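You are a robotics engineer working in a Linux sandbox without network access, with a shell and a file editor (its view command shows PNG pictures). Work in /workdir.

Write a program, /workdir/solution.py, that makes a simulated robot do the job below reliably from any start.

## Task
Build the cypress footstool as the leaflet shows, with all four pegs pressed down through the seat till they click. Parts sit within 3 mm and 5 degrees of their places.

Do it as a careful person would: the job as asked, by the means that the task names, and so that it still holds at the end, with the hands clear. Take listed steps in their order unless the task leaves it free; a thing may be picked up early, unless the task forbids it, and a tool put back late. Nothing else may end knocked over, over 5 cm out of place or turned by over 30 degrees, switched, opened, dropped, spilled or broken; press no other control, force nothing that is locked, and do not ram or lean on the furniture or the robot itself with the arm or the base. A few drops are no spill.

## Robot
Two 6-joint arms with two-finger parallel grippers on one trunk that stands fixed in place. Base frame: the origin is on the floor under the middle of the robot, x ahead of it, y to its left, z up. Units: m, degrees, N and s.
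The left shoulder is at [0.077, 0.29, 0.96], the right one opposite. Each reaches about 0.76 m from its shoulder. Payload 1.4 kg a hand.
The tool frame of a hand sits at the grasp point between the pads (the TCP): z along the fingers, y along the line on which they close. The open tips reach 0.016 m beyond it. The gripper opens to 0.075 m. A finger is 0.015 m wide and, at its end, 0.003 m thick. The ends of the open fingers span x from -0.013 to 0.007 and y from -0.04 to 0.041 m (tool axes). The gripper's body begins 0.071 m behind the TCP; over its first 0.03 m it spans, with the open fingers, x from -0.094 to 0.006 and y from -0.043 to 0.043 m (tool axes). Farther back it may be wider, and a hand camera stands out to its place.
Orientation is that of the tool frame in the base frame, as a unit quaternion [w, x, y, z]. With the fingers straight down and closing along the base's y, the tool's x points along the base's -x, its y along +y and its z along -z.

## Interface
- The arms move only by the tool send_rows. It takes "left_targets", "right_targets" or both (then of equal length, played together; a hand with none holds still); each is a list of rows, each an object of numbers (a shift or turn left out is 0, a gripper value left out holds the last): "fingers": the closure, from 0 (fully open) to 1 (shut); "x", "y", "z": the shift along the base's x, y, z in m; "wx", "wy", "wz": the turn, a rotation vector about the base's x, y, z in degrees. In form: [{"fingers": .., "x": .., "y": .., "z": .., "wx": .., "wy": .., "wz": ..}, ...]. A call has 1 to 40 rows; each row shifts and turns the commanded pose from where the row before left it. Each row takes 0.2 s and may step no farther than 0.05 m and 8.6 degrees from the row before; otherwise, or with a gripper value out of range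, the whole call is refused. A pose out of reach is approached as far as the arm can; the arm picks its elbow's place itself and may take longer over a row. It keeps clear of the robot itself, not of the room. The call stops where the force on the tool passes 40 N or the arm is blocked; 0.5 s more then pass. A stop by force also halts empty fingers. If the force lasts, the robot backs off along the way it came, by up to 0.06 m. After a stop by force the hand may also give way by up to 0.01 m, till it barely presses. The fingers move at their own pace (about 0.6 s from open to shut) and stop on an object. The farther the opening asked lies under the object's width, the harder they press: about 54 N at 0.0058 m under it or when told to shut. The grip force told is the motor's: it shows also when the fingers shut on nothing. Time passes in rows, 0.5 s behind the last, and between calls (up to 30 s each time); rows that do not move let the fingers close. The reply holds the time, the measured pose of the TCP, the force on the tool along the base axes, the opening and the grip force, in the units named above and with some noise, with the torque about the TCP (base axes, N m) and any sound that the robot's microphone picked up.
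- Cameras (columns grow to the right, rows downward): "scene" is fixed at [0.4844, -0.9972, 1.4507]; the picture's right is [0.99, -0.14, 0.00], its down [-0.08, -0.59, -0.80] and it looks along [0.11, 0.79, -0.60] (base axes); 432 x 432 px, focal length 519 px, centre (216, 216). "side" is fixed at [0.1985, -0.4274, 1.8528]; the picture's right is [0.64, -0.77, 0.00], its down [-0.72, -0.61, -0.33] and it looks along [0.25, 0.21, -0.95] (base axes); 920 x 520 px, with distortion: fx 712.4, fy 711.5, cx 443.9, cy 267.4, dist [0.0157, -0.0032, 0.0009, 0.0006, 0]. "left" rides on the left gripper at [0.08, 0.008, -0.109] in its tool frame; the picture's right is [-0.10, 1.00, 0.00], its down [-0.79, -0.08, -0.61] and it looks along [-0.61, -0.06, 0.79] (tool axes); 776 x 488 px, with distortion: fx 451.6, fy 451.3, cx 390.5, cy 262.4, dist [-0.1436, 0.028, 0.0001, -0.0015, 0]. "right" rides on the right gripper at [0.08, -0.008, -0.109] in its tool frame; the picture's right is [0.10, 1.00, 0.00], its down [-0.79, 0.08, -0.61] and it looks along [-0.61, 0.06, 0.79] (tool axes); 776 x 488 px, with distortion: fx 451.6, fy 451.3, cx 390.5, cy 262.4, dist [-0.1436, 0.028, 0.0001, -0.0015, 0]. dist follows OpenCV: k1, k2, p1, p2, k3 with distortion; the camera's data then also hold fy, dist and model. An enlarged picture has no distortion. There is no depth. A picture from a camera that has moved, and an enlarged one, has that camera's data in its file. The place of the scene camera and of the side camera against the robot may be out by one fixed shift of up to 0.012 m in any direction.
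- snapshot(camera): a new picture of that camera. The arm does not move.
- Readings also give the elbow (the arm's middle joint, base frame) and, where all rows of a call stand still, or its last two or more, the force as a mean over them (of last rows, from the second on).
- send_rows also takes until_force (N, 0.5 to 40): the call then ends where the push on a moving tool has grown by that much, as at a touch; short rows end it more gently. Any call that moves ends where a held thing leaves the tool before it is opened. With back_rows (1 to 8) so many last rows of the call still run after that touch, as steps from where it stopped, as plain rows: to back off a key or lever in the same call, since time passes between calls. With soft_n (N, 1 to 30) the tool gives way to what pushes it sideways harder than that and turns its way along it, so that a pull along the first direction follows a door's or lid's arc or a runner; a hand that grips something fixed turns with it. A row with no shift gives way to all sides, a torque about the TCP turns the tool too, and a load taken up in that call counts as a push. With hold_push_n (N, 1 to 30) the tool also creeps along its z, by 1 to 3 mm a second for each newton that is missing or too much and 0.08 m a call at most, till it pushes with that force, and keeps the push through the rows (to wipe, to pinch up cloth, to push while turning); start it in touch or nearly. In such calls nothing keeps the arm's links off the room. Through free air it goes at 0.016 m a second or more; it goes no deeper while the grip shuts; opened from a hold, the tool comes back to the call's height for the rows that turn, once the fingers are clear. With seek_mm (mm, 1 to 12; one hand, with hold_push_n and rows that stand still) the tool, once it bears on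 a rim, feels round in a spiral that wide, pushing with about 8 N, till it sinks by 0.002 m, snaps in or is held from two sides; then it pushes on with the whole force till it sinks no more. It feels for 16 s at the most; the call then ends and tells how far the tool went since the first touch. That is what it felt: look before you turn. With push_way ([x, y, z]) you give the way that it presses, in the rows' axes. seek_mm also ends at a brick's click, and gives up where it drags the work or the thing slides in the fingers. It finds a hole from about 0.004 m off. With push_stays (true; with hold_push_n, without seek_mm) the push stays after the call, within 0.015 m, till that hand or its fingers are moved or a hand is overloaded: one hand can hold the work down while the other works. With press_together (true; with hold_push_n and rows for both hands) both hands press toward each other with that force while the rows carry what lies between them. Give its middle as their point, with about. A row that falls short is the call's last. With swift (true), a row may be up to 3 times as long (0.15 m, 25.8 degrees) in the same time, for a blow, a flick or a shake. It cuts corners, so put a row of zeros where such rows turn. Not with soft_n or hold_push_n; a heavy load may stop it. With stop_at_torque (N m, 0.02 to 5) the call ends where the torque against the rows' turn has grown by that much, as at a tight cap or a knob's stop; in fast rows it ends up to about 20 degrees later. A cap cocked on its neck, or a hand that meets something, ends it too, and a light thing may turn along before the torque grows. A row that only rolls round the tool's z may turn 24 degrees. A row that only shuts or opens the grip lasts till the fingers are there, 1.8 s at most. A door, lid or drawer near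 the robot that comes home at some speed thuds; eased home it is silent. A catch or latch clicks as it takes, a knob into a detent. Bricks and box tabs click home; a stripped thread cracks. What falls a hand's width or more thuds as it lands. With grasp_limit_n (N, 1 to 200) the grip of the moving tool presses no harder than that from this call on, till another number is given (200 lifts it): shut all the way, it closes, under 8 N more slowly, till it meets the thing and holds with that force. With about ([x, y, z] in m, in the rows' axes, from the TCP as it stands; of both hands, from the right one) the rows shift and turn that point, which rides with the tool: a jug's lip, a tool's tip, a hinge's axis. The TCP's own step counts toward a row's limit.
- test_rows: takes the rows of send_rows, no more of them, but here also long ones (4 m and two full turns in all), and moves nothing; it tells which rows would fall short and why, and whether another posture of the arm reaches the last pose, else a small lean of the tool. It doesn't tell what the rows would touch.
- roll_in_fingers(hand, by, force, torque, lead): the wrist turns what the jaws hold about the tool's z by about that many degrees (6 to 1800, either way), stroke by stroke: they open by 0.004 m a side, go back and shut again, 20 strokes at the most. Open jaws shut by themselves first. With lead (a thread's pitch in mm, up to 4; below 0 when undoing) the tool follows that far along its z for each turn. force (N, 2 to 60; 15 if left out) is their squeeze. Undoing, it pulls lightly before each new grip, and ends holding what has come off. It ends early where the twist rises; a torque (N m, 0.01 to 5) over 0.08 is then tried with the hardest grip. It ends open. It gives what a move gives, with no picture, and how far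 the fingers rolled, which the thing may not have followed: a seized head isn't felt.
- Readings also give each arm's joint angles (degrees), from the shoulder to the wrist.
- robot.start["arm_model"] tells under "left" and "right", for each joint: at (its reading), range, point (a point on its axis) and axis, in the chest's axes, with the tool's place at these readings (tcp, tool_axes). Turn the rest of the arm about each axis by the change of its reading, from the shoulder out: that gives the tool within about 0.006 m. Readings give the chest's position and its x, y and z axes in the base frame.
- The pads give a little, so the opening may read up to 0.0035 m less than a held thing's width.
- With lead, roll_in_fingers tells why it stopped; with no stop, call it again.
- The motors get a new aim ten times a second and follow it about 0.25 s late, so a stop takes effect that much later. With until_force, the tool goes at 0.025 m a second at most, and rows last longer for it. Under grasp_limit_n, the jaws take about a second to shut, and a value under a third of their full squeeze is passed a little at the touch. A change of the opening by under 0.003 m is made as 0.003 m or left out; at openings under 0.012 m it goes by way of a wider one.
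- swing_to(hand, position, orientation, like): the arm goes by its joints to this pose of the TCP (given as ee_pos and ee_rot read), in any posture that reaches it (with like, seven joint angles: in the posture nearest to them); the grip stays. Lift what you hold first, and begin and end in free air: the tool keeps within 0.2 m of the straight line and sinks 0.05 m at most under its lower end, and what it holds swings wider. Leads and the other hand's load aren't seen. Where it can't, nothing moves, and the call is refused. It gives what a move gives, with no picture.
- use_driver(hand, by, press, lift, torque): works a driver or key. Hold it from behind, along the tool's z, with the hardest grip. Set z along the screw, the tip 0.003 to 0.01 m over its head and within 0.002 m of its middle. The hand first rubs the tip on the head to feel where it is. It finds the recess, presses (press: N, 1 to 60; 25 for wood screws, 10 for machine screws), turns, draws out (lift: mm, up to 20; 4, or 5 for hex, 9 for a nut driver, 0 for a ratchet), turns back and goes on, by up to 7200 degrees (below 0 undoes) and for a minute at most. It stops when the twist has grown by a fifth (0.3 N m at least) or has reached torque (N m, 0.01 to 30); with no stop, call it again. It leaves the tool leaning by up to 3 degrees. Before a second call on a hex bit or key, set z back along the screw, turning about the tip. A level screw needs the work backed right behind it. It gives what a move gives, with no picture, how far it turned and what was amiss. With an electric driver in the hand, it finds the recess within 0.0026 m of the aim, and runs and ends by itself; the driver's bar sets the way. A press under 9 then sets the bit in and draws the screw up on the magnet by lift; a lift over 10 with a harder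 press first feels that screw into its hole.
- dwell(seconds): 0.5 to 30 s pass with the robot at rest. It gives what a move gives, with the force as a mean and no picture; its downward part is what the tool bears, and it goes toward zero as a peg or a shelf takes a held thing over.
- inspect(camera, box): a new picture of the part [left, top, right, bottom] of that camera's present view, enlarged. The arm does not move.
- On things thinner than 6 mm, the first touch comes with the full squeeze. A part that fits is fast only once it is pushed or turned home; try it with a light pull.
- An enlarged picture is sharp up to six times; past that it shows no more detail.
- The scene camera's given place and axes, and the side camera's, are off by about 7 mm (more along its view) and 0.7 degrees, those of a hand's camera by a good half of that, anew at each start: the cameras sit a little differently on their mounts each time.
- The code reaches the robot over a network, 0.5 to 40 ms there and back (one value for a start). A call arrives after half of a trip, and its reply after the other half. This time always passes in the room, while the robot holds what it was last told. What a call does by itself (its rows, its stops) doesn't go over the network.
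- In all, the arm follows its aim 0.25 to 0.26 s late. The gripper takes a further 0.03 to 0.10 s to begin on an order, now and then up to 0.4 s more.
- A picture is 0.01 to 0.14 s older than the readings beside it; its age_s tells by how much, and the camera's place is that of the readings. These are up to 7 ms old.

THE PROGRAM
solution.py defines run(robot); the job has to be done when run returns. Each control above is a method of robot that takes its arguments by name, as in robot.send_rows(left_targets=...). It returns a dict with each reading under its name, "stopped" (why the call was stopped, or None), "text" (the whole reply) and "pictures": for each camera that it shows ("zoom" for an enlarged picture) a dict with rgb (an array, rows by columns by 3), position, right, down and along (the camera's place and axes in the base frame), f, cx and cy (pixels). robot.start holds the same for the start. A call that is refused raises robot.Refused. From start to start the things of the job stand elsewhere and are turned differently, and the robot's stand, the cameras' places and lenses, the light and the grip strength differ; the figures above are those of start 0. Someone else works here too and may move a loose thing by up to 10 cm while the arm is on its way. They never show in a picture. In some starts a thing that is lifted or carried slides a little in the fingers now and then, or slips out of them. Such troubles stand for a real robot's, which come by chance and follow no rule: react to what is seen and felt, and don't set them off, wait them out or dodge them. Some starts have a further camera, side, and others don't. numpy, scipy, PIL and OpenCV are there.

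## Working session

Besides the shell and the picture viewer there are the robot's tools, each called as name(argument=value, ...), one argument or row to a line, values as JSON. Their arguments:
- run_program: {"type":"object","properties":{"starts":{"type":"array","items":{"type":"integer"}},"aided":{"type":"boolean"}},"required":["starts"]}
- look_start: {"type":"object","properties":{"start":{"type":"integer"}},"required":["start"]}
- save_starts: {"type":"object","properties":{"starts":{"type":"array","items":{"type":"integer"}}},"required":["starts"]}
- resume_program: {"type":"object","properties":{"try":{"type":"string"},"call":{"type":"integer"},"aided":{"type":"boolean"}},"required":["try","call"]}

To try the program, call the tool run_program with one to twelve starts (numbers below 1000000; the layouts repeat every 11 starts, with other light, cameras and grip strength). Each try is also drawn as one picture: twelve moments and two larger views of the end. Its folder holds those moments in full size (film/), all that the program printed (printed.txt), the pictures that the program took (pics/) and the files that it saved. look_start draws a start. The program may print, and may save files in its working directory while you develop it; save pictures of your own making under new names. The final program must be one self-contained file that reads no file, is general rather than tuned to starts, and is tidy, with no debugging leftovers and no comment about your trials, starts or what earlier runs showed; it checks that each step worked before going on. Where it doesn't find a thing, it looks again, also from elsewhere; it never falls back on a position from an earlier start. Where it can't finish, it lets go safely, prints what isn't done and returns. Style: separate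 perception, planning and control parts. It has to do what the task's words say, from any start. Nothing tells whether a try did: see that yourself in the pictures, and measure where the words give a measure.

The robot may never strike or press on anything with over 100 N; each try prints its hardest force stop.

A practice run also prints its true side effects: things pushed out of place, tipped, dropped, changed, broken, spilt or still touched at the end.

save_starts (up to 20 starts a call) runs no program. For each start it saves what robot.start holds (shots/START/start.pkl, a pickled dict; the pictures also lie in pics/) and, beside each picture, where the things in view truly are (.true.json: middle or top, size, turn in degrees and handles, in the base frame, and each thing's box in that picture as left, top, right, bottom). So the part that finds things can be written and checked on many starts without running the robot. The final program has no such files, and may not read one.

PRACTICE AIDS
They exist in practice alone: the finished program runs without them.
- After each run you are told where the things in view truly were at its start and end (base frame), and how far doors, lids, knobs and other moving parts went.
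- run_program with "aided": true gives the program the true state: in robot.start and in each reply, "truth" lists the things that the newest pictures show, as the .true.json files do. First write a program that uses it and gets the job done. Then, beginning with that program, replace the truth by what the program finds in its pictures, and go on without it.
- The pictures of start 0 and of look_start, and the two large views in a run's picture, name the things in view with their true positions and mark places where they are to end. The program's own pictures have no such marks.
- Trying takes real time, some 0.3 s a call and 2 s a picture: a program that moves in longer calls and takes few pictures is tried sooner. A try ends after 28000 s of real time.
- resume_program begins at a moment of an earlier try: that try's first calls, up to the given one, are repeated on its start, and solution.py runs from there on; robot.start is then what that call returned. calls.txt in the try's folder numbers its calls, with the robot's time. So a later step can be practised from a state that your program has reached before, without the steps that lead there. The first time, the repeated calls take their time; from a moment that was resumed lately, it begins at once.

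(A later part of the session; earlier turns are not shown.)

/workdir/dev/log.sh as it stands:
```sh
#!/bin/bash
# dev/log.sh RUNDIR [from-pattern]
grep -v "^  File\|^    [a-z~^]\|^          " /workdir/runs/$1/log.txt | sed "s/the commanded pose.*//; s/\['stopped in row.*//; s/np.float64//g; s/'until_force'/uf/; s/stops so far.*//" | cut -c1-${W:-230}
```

run_program(
  starts=[82,83,84,85,86,87,88,89,90,91,92,103],
)

```text
start 82: the program ran to its end; ended at 699 s after 471 calls; force stops 0; side effects: none; picture: runs/028_start82/film.png
truly, at the start (base frame, m): footstool leg middle [0.559, 0.034, 0.806], turned -86.0 degrees; footstool leg middle [0.402, -0.251, 0.806], turned -67.0 degrees; footstool rail middle [0.606, -0.113, 0.762], turned 143.0 degrees; footstool seat middle [0.564, 0.271, 0.751], turned 81.0 degrees; cherry peg middle [0.471, 0.086, 0.746], turned -57.0 degrees; cherry peg middle [0.357, 0.032, 0.746], turned 174.0 degrees; cherry peg middle [0.382, 0.084, 0.746], turned -62.0 degrees; cherry peg middle [0.413, 0.304, 0.746], turned 171.0 degrees
truly, at the end (base frame, m): footstool leg middle [0.409, -0.089, 0.806], turned -75.0 degrees; footstool leg middle [0.453, -0.253, 0.806], turned -75.0 degrees; footstool rail middle [0.431, -0.171, 0.845], turned -75.0 degrees; footstool seat middle [0.431, -0.172, 0.879], turned -75.0 degrees; cherry peg middle [0.408, -0.265, 0.871], turned -164.0 degrees; cherry peg middle [0.365, -0.102, 0.871], turned 163.0 degrees; cherry peg middle [0.497, -0.241, 0.871], turned -96.0 degrees; cherry peg middle [0.453, -0.077, 0.871], turned 91.0 degrees
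Looking again: the peg slipped out of the fingers.
Looking again: the peg slipped out of the fingers.
Looking again: the peg slipped out of the fingers.
Looking again: the peg slipped out of the fingers.
The stool is built, and all four pegs have clicked home.
calls 471 clock 698.9

start 83: the program ran to its end; ended at 594 s after 422 calls; force stops 0; side effects: none; picture: runs/028_start83/film.png
truly, at the start (base frame, m): footstool leg middle [0.576, 0.153, 0.806], turned -79.0 degrees; footstool leg middle [0.576, -0.06, 0.806], turned -80.0 degrees; footstool rail middle [0.491, -0.221, 0.762], turned -167.0 degrees; footstool seat middle [0.619, 0.396, 0.751], turned 137.0 degrees; cherry peg middle [0.437, 0.272, 0.746], turned 163.0 degrees; cherry peg middle [0.356, 0.081, 0.746], turned 122.0 degrees; cherry peg middle [0.435, 0.494, 0.746], turned 144.0 degrees; cherry peg middle [0.421, 0.375, 0.746], turned -106.0 degrees
truly, at the end (base frame, m): footstool leg middle [0.469, 0.065, 0.806], turned -90.0 degrees; footstool leg middle [0.469, -0.105, 0.806], turned -90.0 degrees; footstool rail middle [0.469, -0.02, 0.845], turned -90.0 degrees; footstool seat middle [0.469, -0.02, 0.879], turned 90.0 degrees; cherry peg middle [0.423, -0.105, 0.871], turned -157.0 degrees; cherry peg middle [0.515, 0.065, 0.871], turned 103.0 degrees; cherry peg middle [0.423, 0.065, 0.871], turned -164.0 degrees; cherry peg middle [0.515, -0.105, 0.871], turned -66.0 degrees
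Looking again: the fingers did not shut on the peg.
The stool is built, and all four pegs have clicked home.
calls 422 clock 593.5

start 84: the program ran to its end; ended at 648 s after 459 calls; force stops 0; side effects: none; picture: runs/028_start84/film.png
truly, at the start (base frame, m): footstool leg middle [0.54, 0.049, 0.806], turned -119.0 degrees; footstool leg middle [0.469, -0.248, 0.806], turned -91.0 degrees; footstool rail middle [0.505, -0.387, 0.762], turned -17.0 degrees; footstool seat middle [0.613, 0.226, 0.751], turned -178.0 degrees; cherry peg middle [0.315, 0.247, 0.746], turned -144.0 degrees; cherry peg middle [0.386, 0.105, 0.746], turned -38.0 degrees; cherry peg middle [0.509, -0.079, 0.746], turned 160.0 degrees; cherry peg middle [0.393, -0.02, 0.746], turned 146.0 degrees
truly, at the end (base frame, m): footstool leg middle [0.447, -0.085, 0.806], turned -75.0 degrees; footstool leg middle [0.492, -0.249, 0.806], turned -75.0 degrees; footstool rail middle [0.469, -0.167, 0.845], turned -75.0 degrees; footstool seat middle [0.469, -0.167, 0.879], turned 105.0 degrees; cherry peg middle [0.492, -0.073, 0.871], turned 120.0 degrees; cherry peg middle [0.536, -0.237, 0.871], turned -108.0 degrees; cherry peg middle [0.447, -0.261, 0.871], turned -116.0 degrees; cherry peg middle [0.403, -0.097, 0.871], turned -94.0 degrees
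Looking again: the rail is not where it was expected.
The stool is built, and all four pegs have clicked home.
calls 459 clock 647.5

start 85: the program ran to its end; ended at 498 s after 344 calls; force stops 0; side effects: none; picture: runs/028_start85/film.png
truly, at the start (base frame, m): footstool leg middle [0.522, 0.123, 0.806], turned -91.0 degrees; footstool leg middle [0.496, -0.175, 0.806], turned -105.0 degrees; footstool rail middle [0.574, 0.019, 0.762], turned -168.0 degrees; footstool seat middle [0.663, 0.288, 0.751], turned -157.0 degrees; cherry peg middle [0.476, 0.226, 0.746], turned -14.0 degrees; cherry peg middle [0.318, 0.235, 0.746], turned -35.0 degrees; cherry peg middle [0.401, 0.047, 0.746], turned -136.0 degrees; cherry peg middle [0.35, 0.159, 0.746], turned -145.0 degrees
truly, at the end (base frame, m): footstool leg middle [0.421, -0.093, 0.806], turned -75.0 degrees; footstool leg middle [0.466, -0.257, 0.806], turned -75.0 degrees; footstool rail middle [0.443, -0.175, 0.845], turned -75.0 degrees; footstool seat middle [0.443, -0.175, 0.879], turned 105.0 degrees; cherry peg middle [0.377, -0.106, 0.871], turned -160.0 degrees; cherry peg middle [0.422, -0.269, 0.871], turned -120.0 degrees; cherry peg middle [0.466, -0.081, 0.871], turned 153.0 degrees; cherry peg middle [0.51, -0.245, 0.871], turned -97.0 degrees
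Looking again: the leg is not where it was expected.
The stool is built, and all four pegs have clicked home.
calls 344 clock 497.7

start 86: the program ran to its end; ended at 607 s after 445 calls; force stops 0; side effects: none; picture: runs/028_start86/film.png
truly, at the start (base frame, m): footstool leg middle [0.536, 0.069, 0.806], turned -85.0 degrees; footstool leg middle [0.39, -0.169, 0.806], turned -70.0 degrees; footstool rail middle [0.562, -0.226, 0.762], turned -68.0 degrees; footstool seat middle [0.662, 0.282, 0.751], turned -37.0 degrees; cherry peg middle [0.323, 0.106, 0.746], turned -146.0 degrees; cherry peg middle [0.425, 0.284, 0.746], turned -6.0 degrees; cherry peg middle [0.404, 0.034, 0.746], turned -62.0 degrees; cherry peg middle [0.392, -0.056, 0.746], turned -132.0 degrees
truly, at the end (base frame, m): footstool leg middle [0.414, -0.14, 0.806], turned -60.0 degrees; footstool leg middle [0.5, -0.287, 0.806], turned -60.0 degrees; footstool rail middle [0.457, -0.213, 0.845], turned -60.0 degrees; footstool seat middle [0.456, -0.214, 0.879], turned -60.0 degrees; cherry peg middle [0.454, -0.117, 0.871], turned 135.0 degrees; cherry peg middle [0.485, 0.323, 0.746], turned 157.0 degrees; cherry peg middle [0.46, -0.31, 0.871], turned -135.0 degrees; cherry peg middle [0.54, -0.264, 0.871], turned -105.0 degrees
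Looking again: the leg is not where it was expected.
Looking again: a peg did not click.
Looking again: a peg did not click.
Looking again: the peg is not where it was expected.
Looking again: a peg lies where no hand can take it.
Looking again: a peg lies where no hand can take it.
Looking again: a peg lies where no hand can take it.
Giving up: a peg lies where no hand can take it.
Not done: 1 of the 4 pegs.
calls 445 clock 597.8

start 87: the program ran to its end; ended at 511 s after 366 calls; force stops 0; side effects: none; picture: runs/028_start87/film.png
truly, at the start (base frame, m): footstool leg middle [0.521, 0.057, 0.806], turned -98.0 degrees; footstool leg middle [0.422, -0.211, 0.806], turned -88.0 degrees; footstool rail middle [0.588, -0.306, 0.762], turned 120.0 degrees; footstool seat middle [0.606, 0.213, 0.751], turned 170.0 degrees; cherry peg middle [0.388, 0.178, 0.746], turned 103.0 degrees; cherry peg middle [0.403, 0.287, 0.746], turned -136.0 degrees; cherry peg middle [0.312, 0.377, 0.746], turned 170.0 degrees; cherry peg middle [0.406, 0.007, 0.746], turned 15.0 degrees
truly, at the end (base frame, m): footstool leg middle [0.401, -0.112, 0.806], turned -75.0 degrees; footstool leg middle [0.446, -0.276, 0.806], turned -75.0 degrees; footstool rail middle [0.424, -0.194, 0.845], turned -75.0 degrees; footstool seat middle [0.423, -0.194, 0.879], turned 105.0 degrees; cherry peg middle [0.402, -0.288, 0.871], turned -116.0 degrees; cherry peg middle [0.357, -0.125, 0.871], turned 58.0 degrees; cherry peg middle [0.445, -0.1, 0.871], turned 152.0 degrees; cherry peg middle [0.491, -0.264, 0.871], turned -91.0 degrees
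The stool is built, and all four pegs have clicked home.
calls 366 clock 511.3

start 88: the program ran to its end; ended at 526 s after 385 calls; force stops 0; side effects: none; picture: runs/028_start88/film.png
truly, at the start (base frame, m): footstool leg middle [0.507, -0.158, 0.806], turned -99.0 degrees; footstool leg middle [0.439, -0.446, 0.806], turned -51.0 degrees; footstool rail middle [0.505, -0.261, 0.762], turned -29.0 degrees; footstool seat middle [0.512, 0.029, 0.751], turned 97.0 degrees; cherry peg middle [0.489, 0.239, 0.746], turned -110.0 degrees; cherry peg middle [0.348, -0.292, 0.746], turned 176.0 degrees; cherry peg middle [0.38, 0.189, 0.746], turned -16.0 degrees; cherry peg middle [0.313, -0.385, 0.746], turned -15.0 degrees
truly, at the end (base frame, m): footstool leg middle [0.507, -0.292, 0.806], turned -105.0 degrees; footstool leg middle [0.464, -0.456, 0.806], turned -105.0 degrees; footstool rail middle [0.485, -0.374, 0.845], turned -105.0 degrees; footstool seat middle [0.485, -0.374, 0.879], turned 75.0 degrees; cherry peg middle [0.463, -0.28, 0.871], turned 115.0 degrees; cherry peg middle [0.552, -0.304, 0.871], turned 121.0 degrees; cherry peg middle [0.419, -0.444, 0.871], turned -59.0 degrees; cherry peg middle [0.508, -0.468, 0.871], turned -88.0 degrees
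The stool is built, and all four pegs have clicked home.
calls 385 clock 525.8

start 89: the program ran to its end; ended at 571 s after 410 calls; force stops 0; side effects: none; picture: runs/028_start89/film.png
truly, at the start (base frame, m): footstool leg middle [0.555, 0.005, 0.806], turned -65.0 degrees; footstool leg middle [0.406, -0.234, 0.806], turned -65.0 degrees; footstool rail middle [0.429, -0.13, 0.762], turned -15.0 degrees; footstool seat middle [0.592, 0.203, 0.751], turned -142.0 degrees; cherry peg middle [0.315, 0.118, 0.746], turned -3.0 degrees; cherry peg middle [0.403, -0.021, 0.746], turned -53.0 degrees; cherry peg middle [0.343, -0.011, 0.746], turned 114.0 degrees; cherry peg middle [0.411, 0.032, 0.746], turned 50.0 degrees
truly, at the end (base frame, m): footstool leg middle [0.541, -0.273, 0.806], turned -15.0 degrees; footstool leg middle [0.376, -0.231, 0.806], turned -14.0 degrees; footstool rail middle [0.458, -0.252, 0.845], turned -15.0 degrees; footstool seat middle [0.459, -0.253, 0.879], turned 165.0 degrees; cherry peg middle [0.552, -0.229, 0.871], turned 121.0 degrees; cherry peg middle [0.529, -0.318, 0.871], turned -120.0 degrees; cherry peg middle [0.388, -0.187, 0.871], turned -180.0 degrees; cherry peg middle [0.365, -0.275, 0.871], turned 30.0 degrees
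Looking again: the fingers did not shut on the peg.
The stool is built, and all four pegs have clicked home.
calls 410 clock 571.0

start 90: the program ran to its end; ended at 690 s after 408 calls; force stops 0; side effects: bs seat on the floor; picture: runs/028_start90/film.png
truly, at the start (base frame, m): footstool leg middle [0.593, 0.04, 0.806], turned -109.0 degrees; footstool leg middle [0.504, -0.146, 0.806], turned -62.0 degrees; footstool rail middle [0.586, -0.267, 0.762], turned -155.0 degrees; footstool seat middle [0.556, 0.342, 0.751], turned -45.0 degrees; cherry peg middle [0.538, 0.145, 0.746], turned 24.0 degrees; cherry peg middle [0.394, -0.002, 0.746], turned -38.0 degrees; cherry peg middle [0.453, -0.008, 0.746], turned -53.0 degrees; cherry peg middle [0.396, -0.159, 0.746], turned -46.0 degrees
truly, at the end (base frame, m): footstool leg middle [0.513, 0.071, 0.806], turned -97.0 degrees; footstool leg middle [0.492, -0.098, 0.806], turned -97.0 degrees; footstool rail middle [0.502, -0.013, 0.845], turned -97.0 degrees; footstool seat middle [0.317, 0.392, 0.011], turned -68.0 degrees; cherry peg middle [0.6, 0.11, 0.746], turned -157.0 degrees; cherry peg middle [0.559, -0.353, 0.746], turned -51.0 degrees; cherry peg middle [0.446, -0.092, 0.871], turned -144.0 degrees; cherry peg middle [0.396, -0.159, 0.746], turned -46.0 degrees
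Looking again: the fingers did not shut on the peg.
Looking again: the fingers did not shut on the peg.
Looking again: the stool is not to be seen.
Looking again: the stool is not to be seen.
Looking again: the stool is not to be seen.
Giving up: the stool is not to be seen.
Not done: 3 of the 4 pegs.
calls 408 clock 690.0

start 91: the program ran to its end; ended at 504 s after 362 calls; force stops 0; side effects: none; picture: runs/028_start91/film.png
truly, at the start (base frame, m): footstool leg middle [0.561, -0.024, 0.806], turned -87.0 degrees; footstool leg middle [0.398, -0.339, 0.806], turned -77.0 degrees; footstool rail middle [0.583, -0.178, 0.762], turned -25.0 degrees; footstool seat middle [0.493, 0.227, 0.751], turned 109.0 degrees; cherry peg middle [0.464, 0.042, 0.746], turned -87.0 degrees; cherry peg middle [0.387, 0.012, 0.746], turned -161.0 degrees; cherry peg middle [0.36, -0.098, 0.746], turned -13.0 degrees; cherry peg middle [0.327, 0.204, 0.746], turned -13.0 degrees
truly, at the end (base frame, m): footstool leg middle [0.487, -0.244, 0.806], turned -90.0 degrees; footstool leg middle [0.486, -0.414, 0.806], turned -90.0 degrees; footstool rail middle [0.486, -0.329, 0.845], turned -90.0 degrees; footstool seat middle [0.487, -0.329, 0.879], turned 90.0 degrees; cherry peg middle [0.532, -0.414, 0.871], turned -135.0 degrees; cherry peg middle [0.44, -0.413, 0.871], turned -134.0 degrees; cherry peg middle [0.533, -0.244, 0.871], turned 72.0 degrees; cherry peg middle [0.441, -0.244, 0.871], turned 136.0 degrees
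The stool is built, and all four pegs have clicked home.
calls 362 clock 503.6

start 92: the program ran to its end; ended at 692 s after 495 calls; force stops 0; side effects: none; picture: runs/028_start92/film.png
truly, at the start (base frame, m): footstool leg middle [0.609, -0.03, 0.806], turned -61.0 degrees; footstool leg middle [0.461, -0.398, 0.806], turned -93.0 degrees; footstool rail middle [0.486, -0.144, 0.762], turned -160.0 degrees; footstool seat middle [0.693, 0.19, 0.751], turned -112.0 degrees; cherry peg middle [0.478, 0.222, 0.746], turned 13.0 degrees; cherry peg middle [0.524, 0.11, 0.746], turned 15.0 degrees; cherry peg middle [0.477, -0.048, 0.746], turned -76.0 degrees; cherry peg middle [0.655, -0.192, 0.746], turned 56.0 degrees
truly, at the end (base frame, m): footstool leg middle [0.45, -0.081, 0.806], turned -60.0 degrees; footstool leg middle [0.535, -0.228, 0.806], turned -60.0 degrees; footstool rail middle [0.493, -0.154, 0.845], turned -60.0 degrees; footstool seat middle [0.492, -0.155, 0.879], turned 120.0 degrees; cherry peg middle [0.49, -0.058, 0.871], turned 93.0 degrees; cherry peg middle [0.41, -0.104, 0.871], turned 150.0 degrees; cherry peg middle [0.496, -0.251, 0.871], turned -121.0 degrees; cherry peg middle [0.575, -0.205, 0.871], turned -61.0 degrees
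The stool is built, and all four pegs have clicked home.
calls 495 clock 692.2

start 103: the program ran to its end; ended at 700 s after 502 calls; force stops 0; side effects: none; picture: runs/028_start103/film.png
truly, at the start (base frame, m): footstool leg middle [0.609, -0.03, 0.806], turned -61.0 degrees; footstool leg middle [0.461, -0.398, 0.806], turned -93.0 degrees; footstool rail middle [0.486, -0.144, 0.762], turned -160.0 degrees; footstool seat middle [0.693, 0.19, 0.751], turned -112.0 degrees; cherry peg middle [0.478, 0.222, 0.746], turned 13.0 degrees; cherry peg middle [0.524, 0.11, 0.746], turned 15.0 degrees; cherry peg middle [0.477, -0.048, 0.746], turned -76.0 degrees; cherry peg middle [0.655, -0.192, 0.746], turned 56.0 degrees
truly, at the end (base frame, m): footstool leg middle [0.483, -0.273, 0.806], turned -90.0 degrees; footstool leg middle [0.483, -0.442, 0.806], turned -90.0 degrees; footstool rail middle [0.483, -0.358, 0.845], turned 90.0 degrees; footstool seat middle [0.483, -0.358, 0.879], turned 91.0 degrees; cherry peg middle [0.437, -0.443, 0.871], turned -122.0 degrees; cherry peg middle [0.437, -0.273, 0.871], turned 136.0 degrees; cherry peg middle [0.529, -0.272, 0.871], turned 134.0 degrees; cherry peg middle [0.529, -0.442, 0.871], turned -147.0 degrees
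Looking again: the peg slipped out of the fingers.
Looking again: the seat is not where it was expected.
The stool is built, and all four pegs have clicked home.
calls 502 clock 699.8
```

```bash
cd /workdir; cat /tmp/mc1.txt; ps aux | grep mc.py | head -3; W=190 dev/log.sh 028_start90 | tail -120
```

```text
200 021_start64 9 FAIL 565s (moved rail [625 -259]) lP* rL lL <no hand can bring the rail to its place> <there is no place to build that the arms can serve> <there is no place to build that the arms can serve>
201 021_start65 10 OK 120s rL rL rR lS (moved peg [319 31]) lP (dropped peg [418 -11]) lP lP* (dropped peg [401 -80]) lP* rP rS> rP
202 021_start66 0 OK 93s rR* rL rL rR rS rP rP rP lP* rP
203 021_start67 1 OK 95s lR* (moved leg [388 -292]) rL rL rR lS* rS rP rP rP (moved peg [389 31]) rP
204 027_start68 2 OK 76s (dropped peg [428 -57]) rP* rP* (moved leg [519 -64]) rL lL rR lS rP rP (moved peg [589 -413]) rP lP
205 027_start69 3 OK 98s rL rL (dropped rail [476 -329]) rR* rR lS* rS rP rP rP lP* (moved peg [514 222]) lP* rP
206 027_start70 4 OK 155s lP* lP* lS~ rL rL rR lP* lP* lS* rS rP rP rP rP
207 027_start71 5 OK 61s rL rL rR lS rP lP rP rP
208 027_start72 6 OK 55s (moved leg [583 19]) rL lL rR lS lP lP lP* rP lP* rP
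209 027_start73 7 OK 84s (moved peg [480 16]) rL lL rR lS rP lP lP lP* rP
210 027_start74 8 FAIL 119s rP* (dropped leg [529 108]) lL (dropped leg flat [477 -167]) rL* lL* rL rR lS (dropped peg [515 -30]) rP lP (moved peg [420 165]) lP <a peg lies where no hand can take it> <a peg lies where no hand can take it> <a peg lies where no hand can take it>
211 027_start75 9 OK 81s rR* lP* rL lL rR lS rP lP rP (dropped peg [399 1]) lP
212 027_start76 10 OK 88s rL rL rR lS rP lP rP lP* rP
213 027_start77 0 OK 66s rR* rL rL rR rS rP (moved peg [357 -430]) rP (moved peg [443 152]) rP rP* rP
214 027_start78 1 OK 62s rL rL rR lS* (moved seat [571 25]) lS* rS rP rP rP rP
215 027_start81 4 OK 104s lP* lP* lS~ rL rL rR rP* rP* lS* rS rP rP rP rP
216 019_start44 0 FAIL 50s rR* rL rL rR rS rP rP (dropped peg [417 -257]) (moved peg [428 -306]) lP* rP <a peg lies where no hand can take it> <a peg lies where no hand can take it> <a peg lies where no hand can take it>
217 019_start45 1 OK 49s rL rL rR lS* rS rP rP rP rP
218 019_start46 2 OK 46s rP* rP* rL lL rR lS rP (moved peg [611 -266]) rP rP lP
219 019_start47 3 OK 38s rL rL rR lS* rS rP rP rP lP* rP
220 019_start48 4 OK 72s lP* lP* (moved seat [634 205]) lS~ lS~ (dropped peg [567 -425]) <the peg cannot be moved out of the way> rP* (dropped leg [507 -210]) rL rL rR lS rP lP rP rP
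221 019_start49 5 OK 29s rR* lP* rL lL rR lS rP lP lP (dropped peg [438 99]) rP
222 019_start50 6 OK 22s rL lL rR lS lP rP lP lP* rP
223 019_start51 7 OK 30s rP* rL lL rR lS rP (moved peg [413 -434]) rP (moved peg [432 -2]) lP lP* rP
224 019_start52 8 OK 27s rL lL rR (moved seat [610 334]) (dropped seat [530 106]) lS rP rP lP rP
225 019_start53 9 OK 29s lP* rL lL rR (moved seat [608 344]) (moved seat [574 384]) lS rP rP lP lP
226 019_start54 10 OK 31s rL rL rR lS rP lP rP lP* rP
227 019_start55 0 OK 30s rL (moved leg [538 -202]) rL rR rS rP rP rP lP* (dropped peg [470 -53]) rP
228 021_start56 1 OK 37s rR* lP* rL rL rR lS rP rP rP (dropped peg [344 -32]) rP
229 021_start57 2 OK 35s rP* rL lL rR lS lP !30 rP rP lP
230 021_start58 3 OK 48s rL rL rR lS* rS rP rP rP lP* rP
231 021_start59 4 OK 44s lP* lP* lS~ rP* (moved peg [637 -276]) rL rP* rL rR lS rP rP lP rP
232 021_start60 5 OK 29s rL rL rR (moved seat [558 334]) lS rP lP rP (moved peg [423 23]) (moved peg [461 43]) rP
233 021_start61 6 OK 25s lP* lL rL (moved rail [484 -260]) rR lS (moved peg [413 225]) lP (dropped peg [492 145]) lP lP* lP rS> lP* rP
234 021_start62 7 OK 28s rP* rL lL rR (moved seat [562 235]) (moved seat [568 335]) lS rP rP lP lP* rP
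235 021_start63 8 OK 31s rL lL rR lS rP (dropped peg [354 65]) lP (moved peg [402 -14]) rP rS> lP
236 021_start64 9 OK 44s rR* lP* rL lL (moved rail [446 -318]) rR lS rP lP lP rP
237 021_start65 10 OK 47s (moved leg [399 -155]) rL rL rR lS rP lP rP lP* rP
238 021_start66 0 OK 32s rR* rL rL rR rS rP rP rP lP* (moved peg [409 149]) rP
239 021_start67 1 OK 35s lR* rL rL rR (dropped seat [602 203]) lS* rS rP (dropped peg [359 -94]) rP rP rP
agent    11829  0.0  0.0   4320  2652 ?        S    22:10   0:00 grep mc.py
   323 510s r n6 cmd[19.4 -78.7 1.4] 30.9d got[18.5 -77.3 2.4] F[-0 -0 1] w75.0 g0    
 look 327 iclr 2.9s B 0.59/200 P 0.98/42 P 0.54/50 P 0.10/59 tool r[0.7 -0.1 0.7] 0.3 s[3 3 3]
search 
park right    
   328 526s r n5 cmd[-20.3 75.2 -2.5] 23.1d got[-17.6 73.1 -2.4] F[0 -1 1] w75.0 g0    
   329 529s l n6 cmd[7.5 -156.0 -70.5] 31.4d got[5.1 -158.0 -74.6] F[-1 -0 -4] w19.8 g0    
 look 330 l 0.2s  tool l[2.2 -0.9 -0.6] 0.7 s[3 3 3]
park left    
   331 534s l n8 cmd[-16.4 160.5 71.6] 40.9d got[-19.4 163.5 73.8] F[-0 0 -4] w20.2 g0    
   332 536s r n11 cmd[187.5 190.1 -56.0] 40.8d got[185.0 190.2 -56.7] F[-1 -1 -1] w75.0 g0    
 look 333 r 0.3s  tool r[-0.1 2.0 -0.7] 0.2 s[3 4 4]
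 look 333 r 0.4s P 0.72/34 d[0.4 -2.4 2.0] 0.1 tool
park left    
   334 542s l n4 cmd[3.5 0.9 -3.8] 14.4d got[2.6 3.0 -4.6] F[0 1 -2] w20.7 g0   the left upper arm leant on something, up to 4 N ['the left upper arm leant on something, up to 4 N']
   335 545s r n11 cmd[-123.5 -267.0 4.9] 49.7d got[-122.8 -266.5 5.4] F[0 -0 0] w75.0 g0    
 look 336 r 0.3s  tool r[2.0 0.7 1.0] 0.5 s[3 3 3]
park left    
   337 549s l n3 cmd[1.8 -3.8 2.0] 6.9d got[1.2 -4.5 1.8] F[1 0 -2] w20.8 g0    
   338 552s r n7 cmd[-0.7 149.7 -1.7] 38.1d got[-1.7 151.1 -2.0] F[-0 0 -0] w75.0 g0    
 look 339 r 0.3s p 0.38/30 tool r[0.7 0.6 -0.3] 0.2 s[3 2 2]
park right    
   340 556s r n10 cmd[-64.7 -75.1 53.8] 58.0d got[-62.7 -76.4 54.6] F[0 -1 1] w75.0 g0    
   341 559s l n10 cmd[72.8 -272.8 -66.5] 42.6d got[71.0 -274.6 -65.4] F[-3 1 -1] w74.9 g0   heard: thud, thud, thud ['heard']
 look 342 l 0.3s p 0.00/11 tool l[1.5 -1.6 -1.6] 0.6 s[3 3 3]
park right    
   343 562s r n4 cmd[0.4 4.6 -1.6] 16.8d got[-0.7 4.4 -2.2] F[0 -0 1] w75.0 g0    
   344 564s l n7 cmd[-10.3 184.6 -0.3] 26.7d got[-8.5 185.2 -1.0] F[1 0 -0] w74.9 g0    
 look 345 l 0.3s p 0.00/29 tool l[1.5 -1.8 0.1] 0.5 s[3 3 2]
park right    
   346 567s r n3 cmd[1.7 1.8 1.3] 8.0d got[3.1 1.4 1.5] F[1 1 0] w75.0 g0    
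   347 569s l n7 cmd[-1.3 170.3 -0.3] 38.0d got[-2.5 170.4 0.6] F[-1 -0 -1] w74.9 g0    
 look 348 l 0.3s p 0.00/23 tool l[1.3 -1.9 1.6] 0.6 s[3 2 2]
park left    
   349 575s l n14 cmd[-62.5 -76.7 62.0] 90.9d got[-61.0 -78.2 62.6] F[1 -0 1] w74.9 g0    
   350 578s r n12 cmd[240.7 -71.7 -59.0] 74.4d got[238.6 -71.1 -58.7] F[1 -0 1] w75.0 g0    
 look 351 r 0.2s  tool r[-0.1 1.2 -1.3] 0.3 s[3 4 4]
park left    
   352 581s l n3 cmd[0.5 -0.8 3.7] 9.2d got[0.7 -1.2 3.4] F[0 1 0] w74.9 g0    
   353 582s r n5 cmd[2.6 133.2 0.9] 18.8d got[2.9 133.2 0.8] F[0 -0 0] w75.0 g0    
 look 354 r 0.2s  tool r[0.3 0.3 -0.5] 0.1 s[2 3 3]
park right    
   355 586s r n9 cmd[-243.3 -65.6 116.3] 29.9d got[-242.3 -63.7 115.8] F[0 0 1] w75.0 g0    
   356 590s l n14 cmd[258.4 -232.2 -60.0] 32.7d got[257.7 -231.2 -59.1] F[-1 1 -1] w74.9 g0    
 look 357 l 0.3s  tool l[-1.0 -0.2 -0.4] 0.2 s[3 4 5]
park right    
   358 593s r n4 cmd[-0.4 0.2 0.7] 16.0d got[-0.5 -1.6 0.9] F[0 1 -1] w75.0 g0    
   359 595s l n9 cmd[-13.2 152.2 -0.6] 17.6d got[-14.2 151.8 -0.2] F[2 0 0] w74.9 g0    
 look 360 l 0.0s  tool
park right    
   361 598s r n4 cmd[0.3 4.0 -58.9] 12.8d got[-0.6 5.5 -58.3] F[-1 -0 1] w75.0 g0    
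   362 600s l n6 cmd[1.2 145.5 -0.6] 19.1d got[1.3 145.6 -2.3] F[0 -0 -1] w74.9 g0    
 look 363 l 0.0s  tool
!! TROUBLE at 363 the stool is not to be seen < recover
== step at call 363 600s 21:47:56
withdraw left 
   364 602s l n3 cmd[-0.2 -0.0 40.0] 0.0d got[1.0 0.6 41.3] F[-1 -0 -1] w74.9 g0    
withdraw right 
survey 
park left   
   365 605s l n8 cmd[-243.9 -72.5 20.0] 32.3d got[-245.3 -71.9 19.4] F[0 -0 0] w74.9 g0    
park right   
   366 606s r n6 cmd[20.0 -81.0 0.2] 30.5d got[19.6 -81.1 -0.1] F[-2 0 -2] w75.0 g0    
 look 370 iclr 2.1s B 0.96/198 P 0.98/42 P 0.96/50 P 0.11/61 tool l[0.4 -0.8 0.4] 0.4 s[3 2 3]
 look 370 iclr 0.6s B 0.96/200 P 0.98/43 P 0.95/50 P 0.71/35 tool
search 
park right    
   371 619s r n5 cmd[-20.5 76.8 -0.5] 22.7d got[-18.5 75.1 -0.4] F[1 -0 1] w75.0 g0    
   372 621s l n6 cmd[16.9 -155.6 -66.7] 29.7d got[15.6 -156.3 -67.5] F[0 1 -1] w74.9 g0    
 look 373 l 0.3s  tool l[1.5 -0.4 -0.3] 0.5 s[3 3 2]
park right    
   374 624s l n2 cmd[0.6 0.9 1.4] 1.3d got[2.2 1.3 1.8] F[-1 0 0] w74.9 g0    
 look 375 l 0.2s  tool
park left    
   376 629s l n10 cmd[-19.2 160.3 65.6] 52.6d got[-19.1 159.4 64.9] F[1 -1 0] w74.9 g0    
   377 632s r n13 cmd[63.1 -76.6 -52.8] 86.7d got[60.6 -74.9 -52.2] F[-0 0 0] w75.0 g0    
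 look 378 r 0.2s  tool r[2.7 1.0 0.3] 0.6 s[3 3 3]
park left    
   379 635s l n3 cmd[1.6 -0.1 1.6] 6.6d got[1.7 -0.3 2.2] F[-0 -0 -0] w74.9 g0    
   380 637s r n7 cmd[1.1 147.3 -0.8] 37.6d got[2.9 146.4 -0.9] F[2 1 -0] w75.0 g0    
 look 381 r 0.3s  tool r[0.9 -0.0 0.1] 0.3 s[3 2 2]
park right    
   382 642s r n10 cmd[-67.5 -72.0 52.9] 58.8d got[-66.8 -72.8 51.4] F[1 0 -0] w75.0 g0    
   383 644s l n10 cmd[72.3 -272.9 -67.2] 42.9d got[72.1 -273.2 -66.3] F[-3 3 0] w74.9 g0    
 look 384 l 0.3s p 0.69/34 tool l[1.6 -0.8 -0.9] 0.5 s[3 3 3]
park right    
   385 648s r n4 cmd[1.9 3.8 0.8] 16.8d got[0.6 4.3 0.8] F[0 -0 0] w75.0 g0    
   386 649s l n6 cmd[-11.9 182.3 -0.6] 27.0d got[-10.8 181.9 -1.1] F[1 -1 1] w74.9 g0    
 look 387 l 0.2s  tool l[1.2 -1.3 0.2] 0.4 s[3 3 2]
park right    
   388 652s r n3 cmd[2.0 1.1 0.7] 7.8d got[2.5 0.2 1.1] F[1 -1 0] w75.0 g0    
   389 653s l n7 cmd[-0.3 171.4 -0.2] 38.0d got[-0.1 172.7 0.6] F[1 0 -0] w74.9 g0    
 look 390 l 0.3s  tool l[1.3 -1.8 0.7] 0.6 s[3 2 2]
park left    
   391 659s l n14 cmd[-64.5 -77.9 63.1] 90.7d got[-64.6 -78.5 62.2] F[0 -1 1] w74.9 g0    
   392 662s r n12 cmd[241.5 -71.3 -59.2] 74.3d got[240.3 -70.3 -57.8] F[-1 -0 0] w75.0 g0    
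 look 393 r 0.1s  tool r[0.4 0.8 -0.8] 0.1 s[3 4 4]
park left    
   394 664s l n3 cmd[2.2 -1.5 4.5] 9.2d got[2.1 -2.8 5.2] F[-1 1 0] w74.9 g0    
   395 666s r n5 cmd[1.2 133.0 -0.6] 18.9d got[1.5 133.1 -0.5] F[1 1 1] w75.0 g0    
 look 396 r 0.4s p 0.00/30 tool r[-0.1 -0.1 -0.7] 0.1 s[2 3 3]
park right    
   397 670s r n9 cmd[-242.6 -65.6 116.5] 29.8d got[-240.9 -64.6 114.2] F[-0 -0 -0] w75.0 g0    
   398 674s l n14 cmd[258.8 -231.0 -61.3] 33.0d got[259.2 -230.2 -62.0] F[-4 1 -1] w74.9 g0    
 look 399 l 0.3s  tool l[-1.1 -0.7 -0.0] 0.2 s[3 4 5]
park right    
   400 677s r n4 cmd[-1.2 0.9 2.5] 15.9d got[-1.6 0.6 2.9] F[2 -0 1] w75.0 g0    
   401 679s l n9 cmd[-14.5 152.9 0.7] 17.5d got[-15.8 154.4 1.0] F[2 -0 -0] w74.9 g0    
 look 402 l 0.1s  tool l[-0.6 -1.2 0.1] 0.2 s[3 4 4]
park right    
   403 682s r n4 cmd[0.6 2.5 -59.2] 13.0d got[-0.2 1.4 -57.9] F[1 -0 0] w75.0 g0    
   404 683s l n6 cmd[1.6 144.6 -0.4] 19.1d got[-0.5 143.4 -2.5] F[1 -1 -1] w74.9 g0    
 look 405 l 0.2s  tool l[0.4 -0.6 1.6] 0.3 s[2 3 3]
!! TROUBLE at 405 the stool is not to be seen < recover
withdraw left 
   406 686s l n3 cmd[0.1 0.0 40.0] 0.0d got[1.8 1.2 41.2] F[-1 -0 -1] w74.9 g0    
park left   
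   407 688s l n8 cmd[-242.3 -72.7 20.1] 32.4d got[-243.0 -73.2 20.0] F[0 0 0] w74.9 g0    
withdraw right 
park right   
   408 690s r n6 cmd[19.9 -78.4 -0.4] 30.7d got[18.8 -77.3 -1.0] F[-1 0 -0] w75.0 g0    
```

View /workdir/runs/028_start90/film.png

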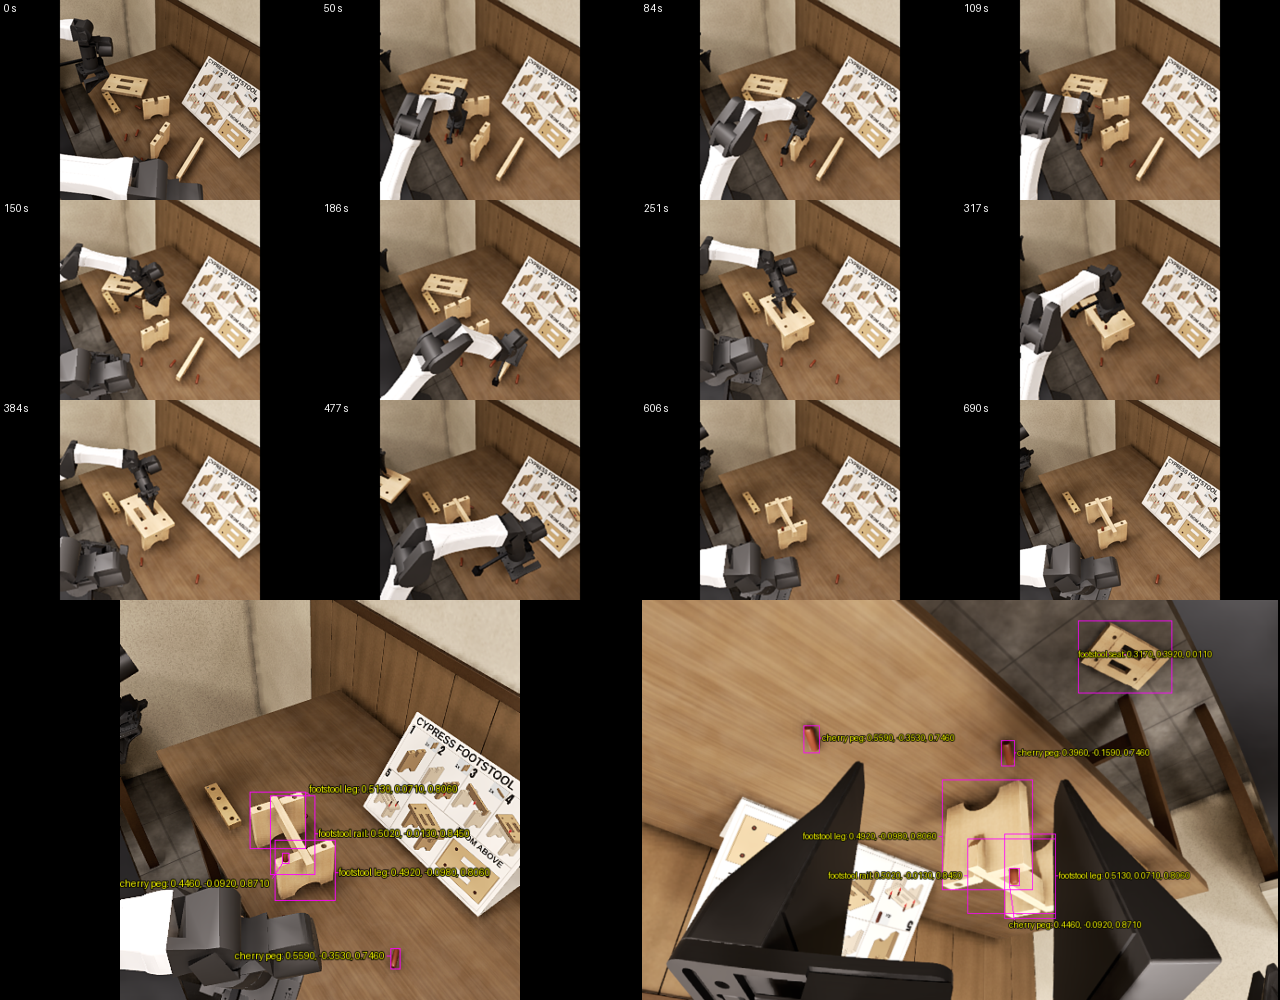

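```bash
cd /workdir; W=200 dev/log.sh 028_start90 | awk '/ 2[4-9][0-9] |  3[0-2][0-9] /{f=1} f' | head -150 | tail -125
```

```text
withdraw right 
survey 
park left   
   259 362s l n11 cmd[-243.0 295.4 45.5] 27.9d got[-242.9 295.3 47.6] F[1 1 1] w75.0 g0    
park right   
   260 364s r n6 cmd[15.7 -77.7 -57.8] 28.0d got[13.8 -76.9 -58.0] F[0 0 -0] w75.0 g0    
 look 264 iclr 1.5s B 0.93/179 P 0.94/29 P 0.00/25 P 0.99/42 S 0.90/623 tool l[2.0 -0.7 -0.5] 0.6 s[3 3 3] r[0.2 -0.1 1.0] 0.2 s[3 2 3]
 look 264 iclr 1.3s B 0.93/179 P 0.94/29 P 0.99/42 S 0.90/598 P 0.64/22 tool
= site [498.0 -22.9 740.0] y90.1 t0.0 built 4  {1} 
park right    
   265 370s r n6 cmd[-16.2 78.5 57.5] 27.4d got[-13.9 77.4 57.2] F[-0 0 -0] w75.0 g0    
take left peg [522.6 -44.9 896.0] y86.3 t90.0  
   266 374s l n16 cmd[250.1 -478.2 -49.0] 42.5d got[249.5 -477.6 -48.9] F[-3 0 -1] w32.4 g0    
 look 267 l 0.4s  tool l[-0.1 0.5 -1.4] 0.7 s[4 4 6]
   268 375s l n1 cmd[-0.0 -2.9 -4.8] 1.6d got[0.0 -2.5 -5.1] F[0 -0 0] w32.4 g0    
   269 378s l n4 cmd[-0.0 -35.1 -28.2] 0.6d got[0.5 -36.3 -26.8] F[-1 0 0] w32.4 g0 {uf: 20.0}   
   270 378s l n1 cmd[-0.3 0.8 -1.0] 0.3d got[-0.5 0.9 -3.4] F[4 -2 1] w32.4 g0    
 look 271 l 0.3s  tool l[0.3 1.1 -2.6] 0.3 s[3 3 4]
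   272 380s l n1 cmd[-0.4 -0.7 1.2] 0.3d got[-0.6 -0.4 1.8] F[-2 1 -1] w32.4 g0    
   273 382s l n9 cmd[0.1 -0.0 -8.0] 0.0d got[0.4 -1.8 -4.2] F[0 -1 5] w32.4 g0 {uf: 8}   
   274 384s l n1 cmd[0.0 0.0 0.0] 0.0d got[1.4 2.0 -4.1] F[1 0 0] w0.0 g5 {'grasp_limit_n': 6}   
   275 385s l n1 cmd[0.0 0.0 0.0] 0.0d got[0.0 0.0 0.0] F[1 -0 0] w0.0 g5 {'grasp_limit_n': 200}   
   276 391s l n1 cmd[0.0 0.0 0.0] 0.0d got[2.4 -0.1 0.3] F[2 -1 0] w18.5 g0    
   277 392s l n4 cmd[-0.7 34.9 33.3] 0.3d got[-5.0 36.2 27.1] F[3 -2 -3] w18.5 g0    
   278 393s l n1 cmd[2.6 -0.7 3.3] 0.8d got[2.5 -0.4 3.4] F[-3 0 -3] w18.5 g0    
!! TROUBLE at 278 the fingers did not shut on the peg < transfer take grasp
== step at call 278 393s 21:40:11
withdraw left 
   279 395s l n10 cmd[-0.3 0.1 40.0] 0.0d got[0.6 0.2 41.3] F[-2 1 -3] w18.5 g0    
withdraw right 
survey 
park left   
   280 401s l n22 cmd[-251.0 479.7 17.4] 43.6d got[-251.8 480.3 19.3] F[-0 0 -4] w18.5 g0    
park right   
   281 403s r n6 cmd[15.7 -78.3 -57.1] 27.3d got[13.4 -76.7 -56.1] F[0 -1 -0] w75.0 g0    
 look 285 iclr 4.5s B 0.48/188 P 0.37/29 P 0.54/42 S 0.28/473 P 0.29/22 tool r[3.4 -1.6 4.2] 1.6 s[3 3 3]
 look 285 iclr 1.5s B 0.48/187 P 0.99/42 P 0.68/29 d[-13.1 -2.4 -0.0] 0.1 tool r[-3.6 2.7 -3.2] 1.6 s[2 2 2]
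search 
park left    
   286 422s l n4 cmd[-19.5 -91.7 -2.8] 10.1d got[-18.4 -90.6 -3.3] F[1 1 -2] w18.6 g0    
   287 426s r n12 cmd[170.9 264.3 -58.8] 19.3d got[171.1 264.2 -60.6] F[-1 -1 0] w75.0 g0    
 look 288 r 0.2s  tool r[-0.7 3.1 -0.7] 0.3 s[3 4 4]
 look 288 r 0.1s P 0.71/29 d[0.2 -0.4 0.4] 0.8 tool
park left    
   289 429s r n3 cmd[-19.8 11.2 3.8] 2.3d got[-18.5 9.5 4.5] F[0 0 1] w75.0 g0    
 look 290 r 0.4s p 0.00/32 tool r[0.8 -1.0 -0.7] 0.3 s[2 2 2]
park left    
   291 434s l n4 cmd[-20.5 -84.2 1.7] 8.7d got[-17.0 -80.9 3.7] F[0 1 -4] w18.6 g0   the left upper arm leant on something, up to 5 N ['the left upper arm leant on something, up to 5 N']
   292 437s r n9 cmd[-107.1 -277.3 2.7] 52.5d got[-107.5 -277.3 1.7] F[0 -0 1] w75.0 g0    
 look 293 r 0.2s  tool r[2.5 0.9 0.4] 0.6 s[3 3 3]
park left    
   294 442s l n3 cmd[-2.5 -5.0 -0.8] 7.4d got[3.6 -2.7 1.2] F[3 4 2] w18.7 g0   the left upper arm leant on something, up to 5 N ['the left upper arm leant on something, up to 5 N']
   295 444s r n7 cmd[-0.2 149.7 0.1] 38.1d got[-0.9 150.6 1.4] F[-1 -0 -1] w75.0 g0   the left upper arm leant on something, up to 5 N ['the left upper arm leant on something, up to 5 N']
 look 296 r 0.4s p 0.37/30 tool r[1.3 0.9 -0.1] 0.4 s[3 2 2]
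park right    
   297 450s r n10 cmd[-65.5 -74.4 51.5] 57.9d got[-64.9 -73.7 51.2] F[-0 1 0] w75.0 g0   the left upper arm leant on something, up to 5 N ['the left upper arm leant on something, up to 5 N']
   298 452s l n10 cmd[65.9 -276.6 -68.9] 43.3d got[61.4 -289.1 -72.3] F[0 -0 -3] w18.9 g0   the left upper arm leant on something, up to 5 N ['the left upper arm leant on something, up to 5 N']
 look 299 l 0.4s b 0.19/91 tool
park right    
   300 456s r n4 cmd[2.5 2.5 -0.3] 16.9d got[1.4 2.3 0.1] F[-1 0 -0] w75.0 g0    
   301 458s l n7 cmd[-5.1 195.1 3.1] 23.7d got[-5.7 196.1 3.6] F[2 0 -2] w18.9 g0    
 look 302 l 0.3s b 0.68/148 p 0.00/29 tool l[3.4 -1.9 -0.7] 0.8 s[3 3 3]
park right    
   303 461s r n3 cmd[1.8 1.7 0.3] 7.9d got[1.7 0.5 0.2] F[0 0 -0] w75.0 g0    
   304 463s l n7 cmd[-1.9 170.0 0.0] 37.5d got[-3.8 176.4 -1.3] F[1 0 -3] w18.9 g0    
 look 305 l 0.5s b 0.19/207 p 0.00/9 tool
park left    
   306 469s l n14 cmd[-60.9 -84.3 66.2] 91.4d got[-58.8 -84.2 70.0] F[4 0 1] w19.0 g0   the left upper arm leant on something, up to 7 N ['the left upper arm leant on something, up to 7 N']
   307 473s r n12 cmd[242.2 -70.6 -58.8] 73.8d got[242.0 -69.8 -59.7] F[-1 -1 -0] w75.0 g0   the left upper arm leant on something, up to 4 N ['the left upper arm leant on something, up to 4 N']
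 look 308 r 0.2s  tool r[1.0 1.3 -1.1] 0.1 s[3 4 4]
park left    
   309 477s l n4 cmd[-0.4 -0.5 -1.5] 10.1d got[5.2 5.8 -1.0] F[3 3 -0] w19.0 g0   the left upper arm leant on something, up to 7 N ['the left upper arm leant on something, up to 7 N']
   310 479s r n5 cmd[-0.3 132.6 2.0] 18.7d got[-1.6 132.9 2.9] F[1 1 0] w75.0 g0   the left upper arm leant on something, up to 6 N ['the left upper arm leant on something, up to 6 N']
 look 311 r 0.3s  tool r[-0.0 0.2 -0.5] 0.1 s[2 3 3]
park right    
   312 484s r n9 cmd[-241.1 -65.9 115.3] 29.8d got[-239.2 -66.2 115.9] F[-0 0 0] w75.0 g0   the left upper arm leant on something, up to 5 N ['the left upper arm leant on something, up to 5 N']
   313 488s l n14 cmd[252.8 -239.5 -60.9] 33.9d got[251.3 -249.2 -60.2] F[-2 3 -1] w19.2 g0    
 look 314 l 0.4s p 0.00/29 tool
park right    
   315 492s r n4 cmd[-1.0 2.6 -0.2] 16.1d got[-0.8 2.3 -0.8] F[-1 0 -0] w75.0 g0    
   316 496s l n6 cmd[-12.9 162.7 -0.9] 14.7d got[-23.1 164.6 -4.9] F[0 0 -3] w19.5 g0    
 look 317 l 0.0s  tool
park right    
   318 499s r n4 cmd[0.1 2.4 -58.1] 12.8d got[-0.2 1.6 -58.7] F[-0 -0 -0] w75.0 g0    
   319 501s l n6 cmd[11.0 143.5 4.1] 19.2d got[10.5 140.3 2.8] F[-1 -1 -3] w19.5 g0    
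 look 320 l 0.0s  tool
!! TROUBLE at 320 the stool is not to be seen < recover
== step at call 320 501s 21:44:23
withdraw left 
   321 504s l n3 cmd[-0.2 -0.0 40.0] 0.0d got[-0.4 0.2 41.6] F[-1 0 -5] w19.5 g0    
withdraw right 
survey 
park left   
   322 507s l n8 cmd[-241.9 -68.4 19.4] 32.2d got[-233.2 -68.2 23.0] F[4 -0 -2] w19.6 g0   the left upper arm leant on something, up to 4 N ['the left upper arm leant on something, up to 4 N']
park right   
   323 510s r n6 cmd[19.4 -78.7 1.4] 30.9d got[18.5 -77.3 2.4] F[-0 -0 1] w75.0 g0    
 look 327 iclr 2.9s B 0.59/200 P 0.98/42 P 0.54/50 P 0.10/59 tool r[0.7 -0.1 0.7] 0.3 s[3 3 3]
search 
park right    
   328 526s r n5 cmd[-20.3 75.2 -2.5] 23.1d got[-17.6 73.1 -2.4] F[0 -1 1] w75.0 g0    
   329 529s l n6 cmd[7.5 -156.0 -70.5] 31.4d got[5.1 -158.0 -74.6] F[-1 -0 -4] w19.8 g0    
 look 330 l 0.2s  tool l[2.2 -0.9 -0.6] 0.7 s[3 3 3]
park left    
   331 534s l n8 cmd[-16.4 160.5 71.6] 40.9d got[-19.4 163.5 73.8] F[-0 0 -4] w20.2 g0    
   332 536s r n11 cmd[187.5 190.1 -56.0] 40.8d got[185.0 190.2 -56.7] F[-1 -1 -1] w75.0 g0    
 look 333 r 0.3s  tool r[-0.1 2.0 -0.7] 0.2 s[3 4 4]
 look 333 r 0.4s P 0.72/34 d[0.4 -2.4 2.0] 0.1 tool
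park left    
   334 542s l n4 cmd[3.5 0.9 -3.8] 14.4d got[2.6 3.0 -4.6] F[0 1 -2] w20.7 g0   the left upper arm leant on something, up to 4 N ['the left upper arm leant on something, up to 4 N']
   335 545s r n11 cmd[-123.5 -267.0 4.9] 49.7d got[-122.8 -266.5 5.4] F[0 -0 0] w75.0 g0    
 look 336 r 0.3s  tool r[2.0 0.7 1.0] 0.5 s[3 3 3]
park left    
   337 549s l n3 cmd[1.8 -3.8 2.0] 6.9d got[1.2 -4.5 1.8] F[1 0 -2] w20.8 g0    
   338 552s r n7 cmd[-0.7 149.7 -1.7] 38.1d got[-1.7 151.1 -2.0] F[-0 0 -0] w75.0 g0    
 look 339 r 0.3s p 0.38/30 tool r[0.7 0.6 -0.3] 0.2 s[3 2 2]
park right    
   340 556s r n10 cmd[-64.7 -75.1 53.8] 58.0d got[-62.7 -76.4 54.6] F[0 -1 1] w75.0 g0    
   341 559s l n10 cmd[72.8 -272.8 -66.5] 42.6d got[71.0 -274.6 -65.4] F[-3 1 -1] w74.9 g0   heard: thud, thud, thud ['heard']
 look 342 l 0.3s p 0.00/11 tool l[1.5 -1.6 -1.6] 0.6 s[3 3 3]
park right    
   343 562s r n4 cmd[0.4 4.6 -1.6] 16.8d got[-0.7 4.4 -2.2] F[0 -0 1] w75.0 g0    
   344 564s l n7 cmd[-10.3 184.6 -0.3] 26.7d got[-8.5 185.2 -1.0] F[1 0 -0] w74.9 g0    
 look 345 l 0.3s p 0.00/29 tool l[1.5 -1.8 0.1] 0.5 s[3 3 2]
park right    
   346 567s r n3 cmd[1.7 1.8 1.3] 8.0d got[3.1 1.4 1.5] F[1 1 0] w75.0 g0    
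```

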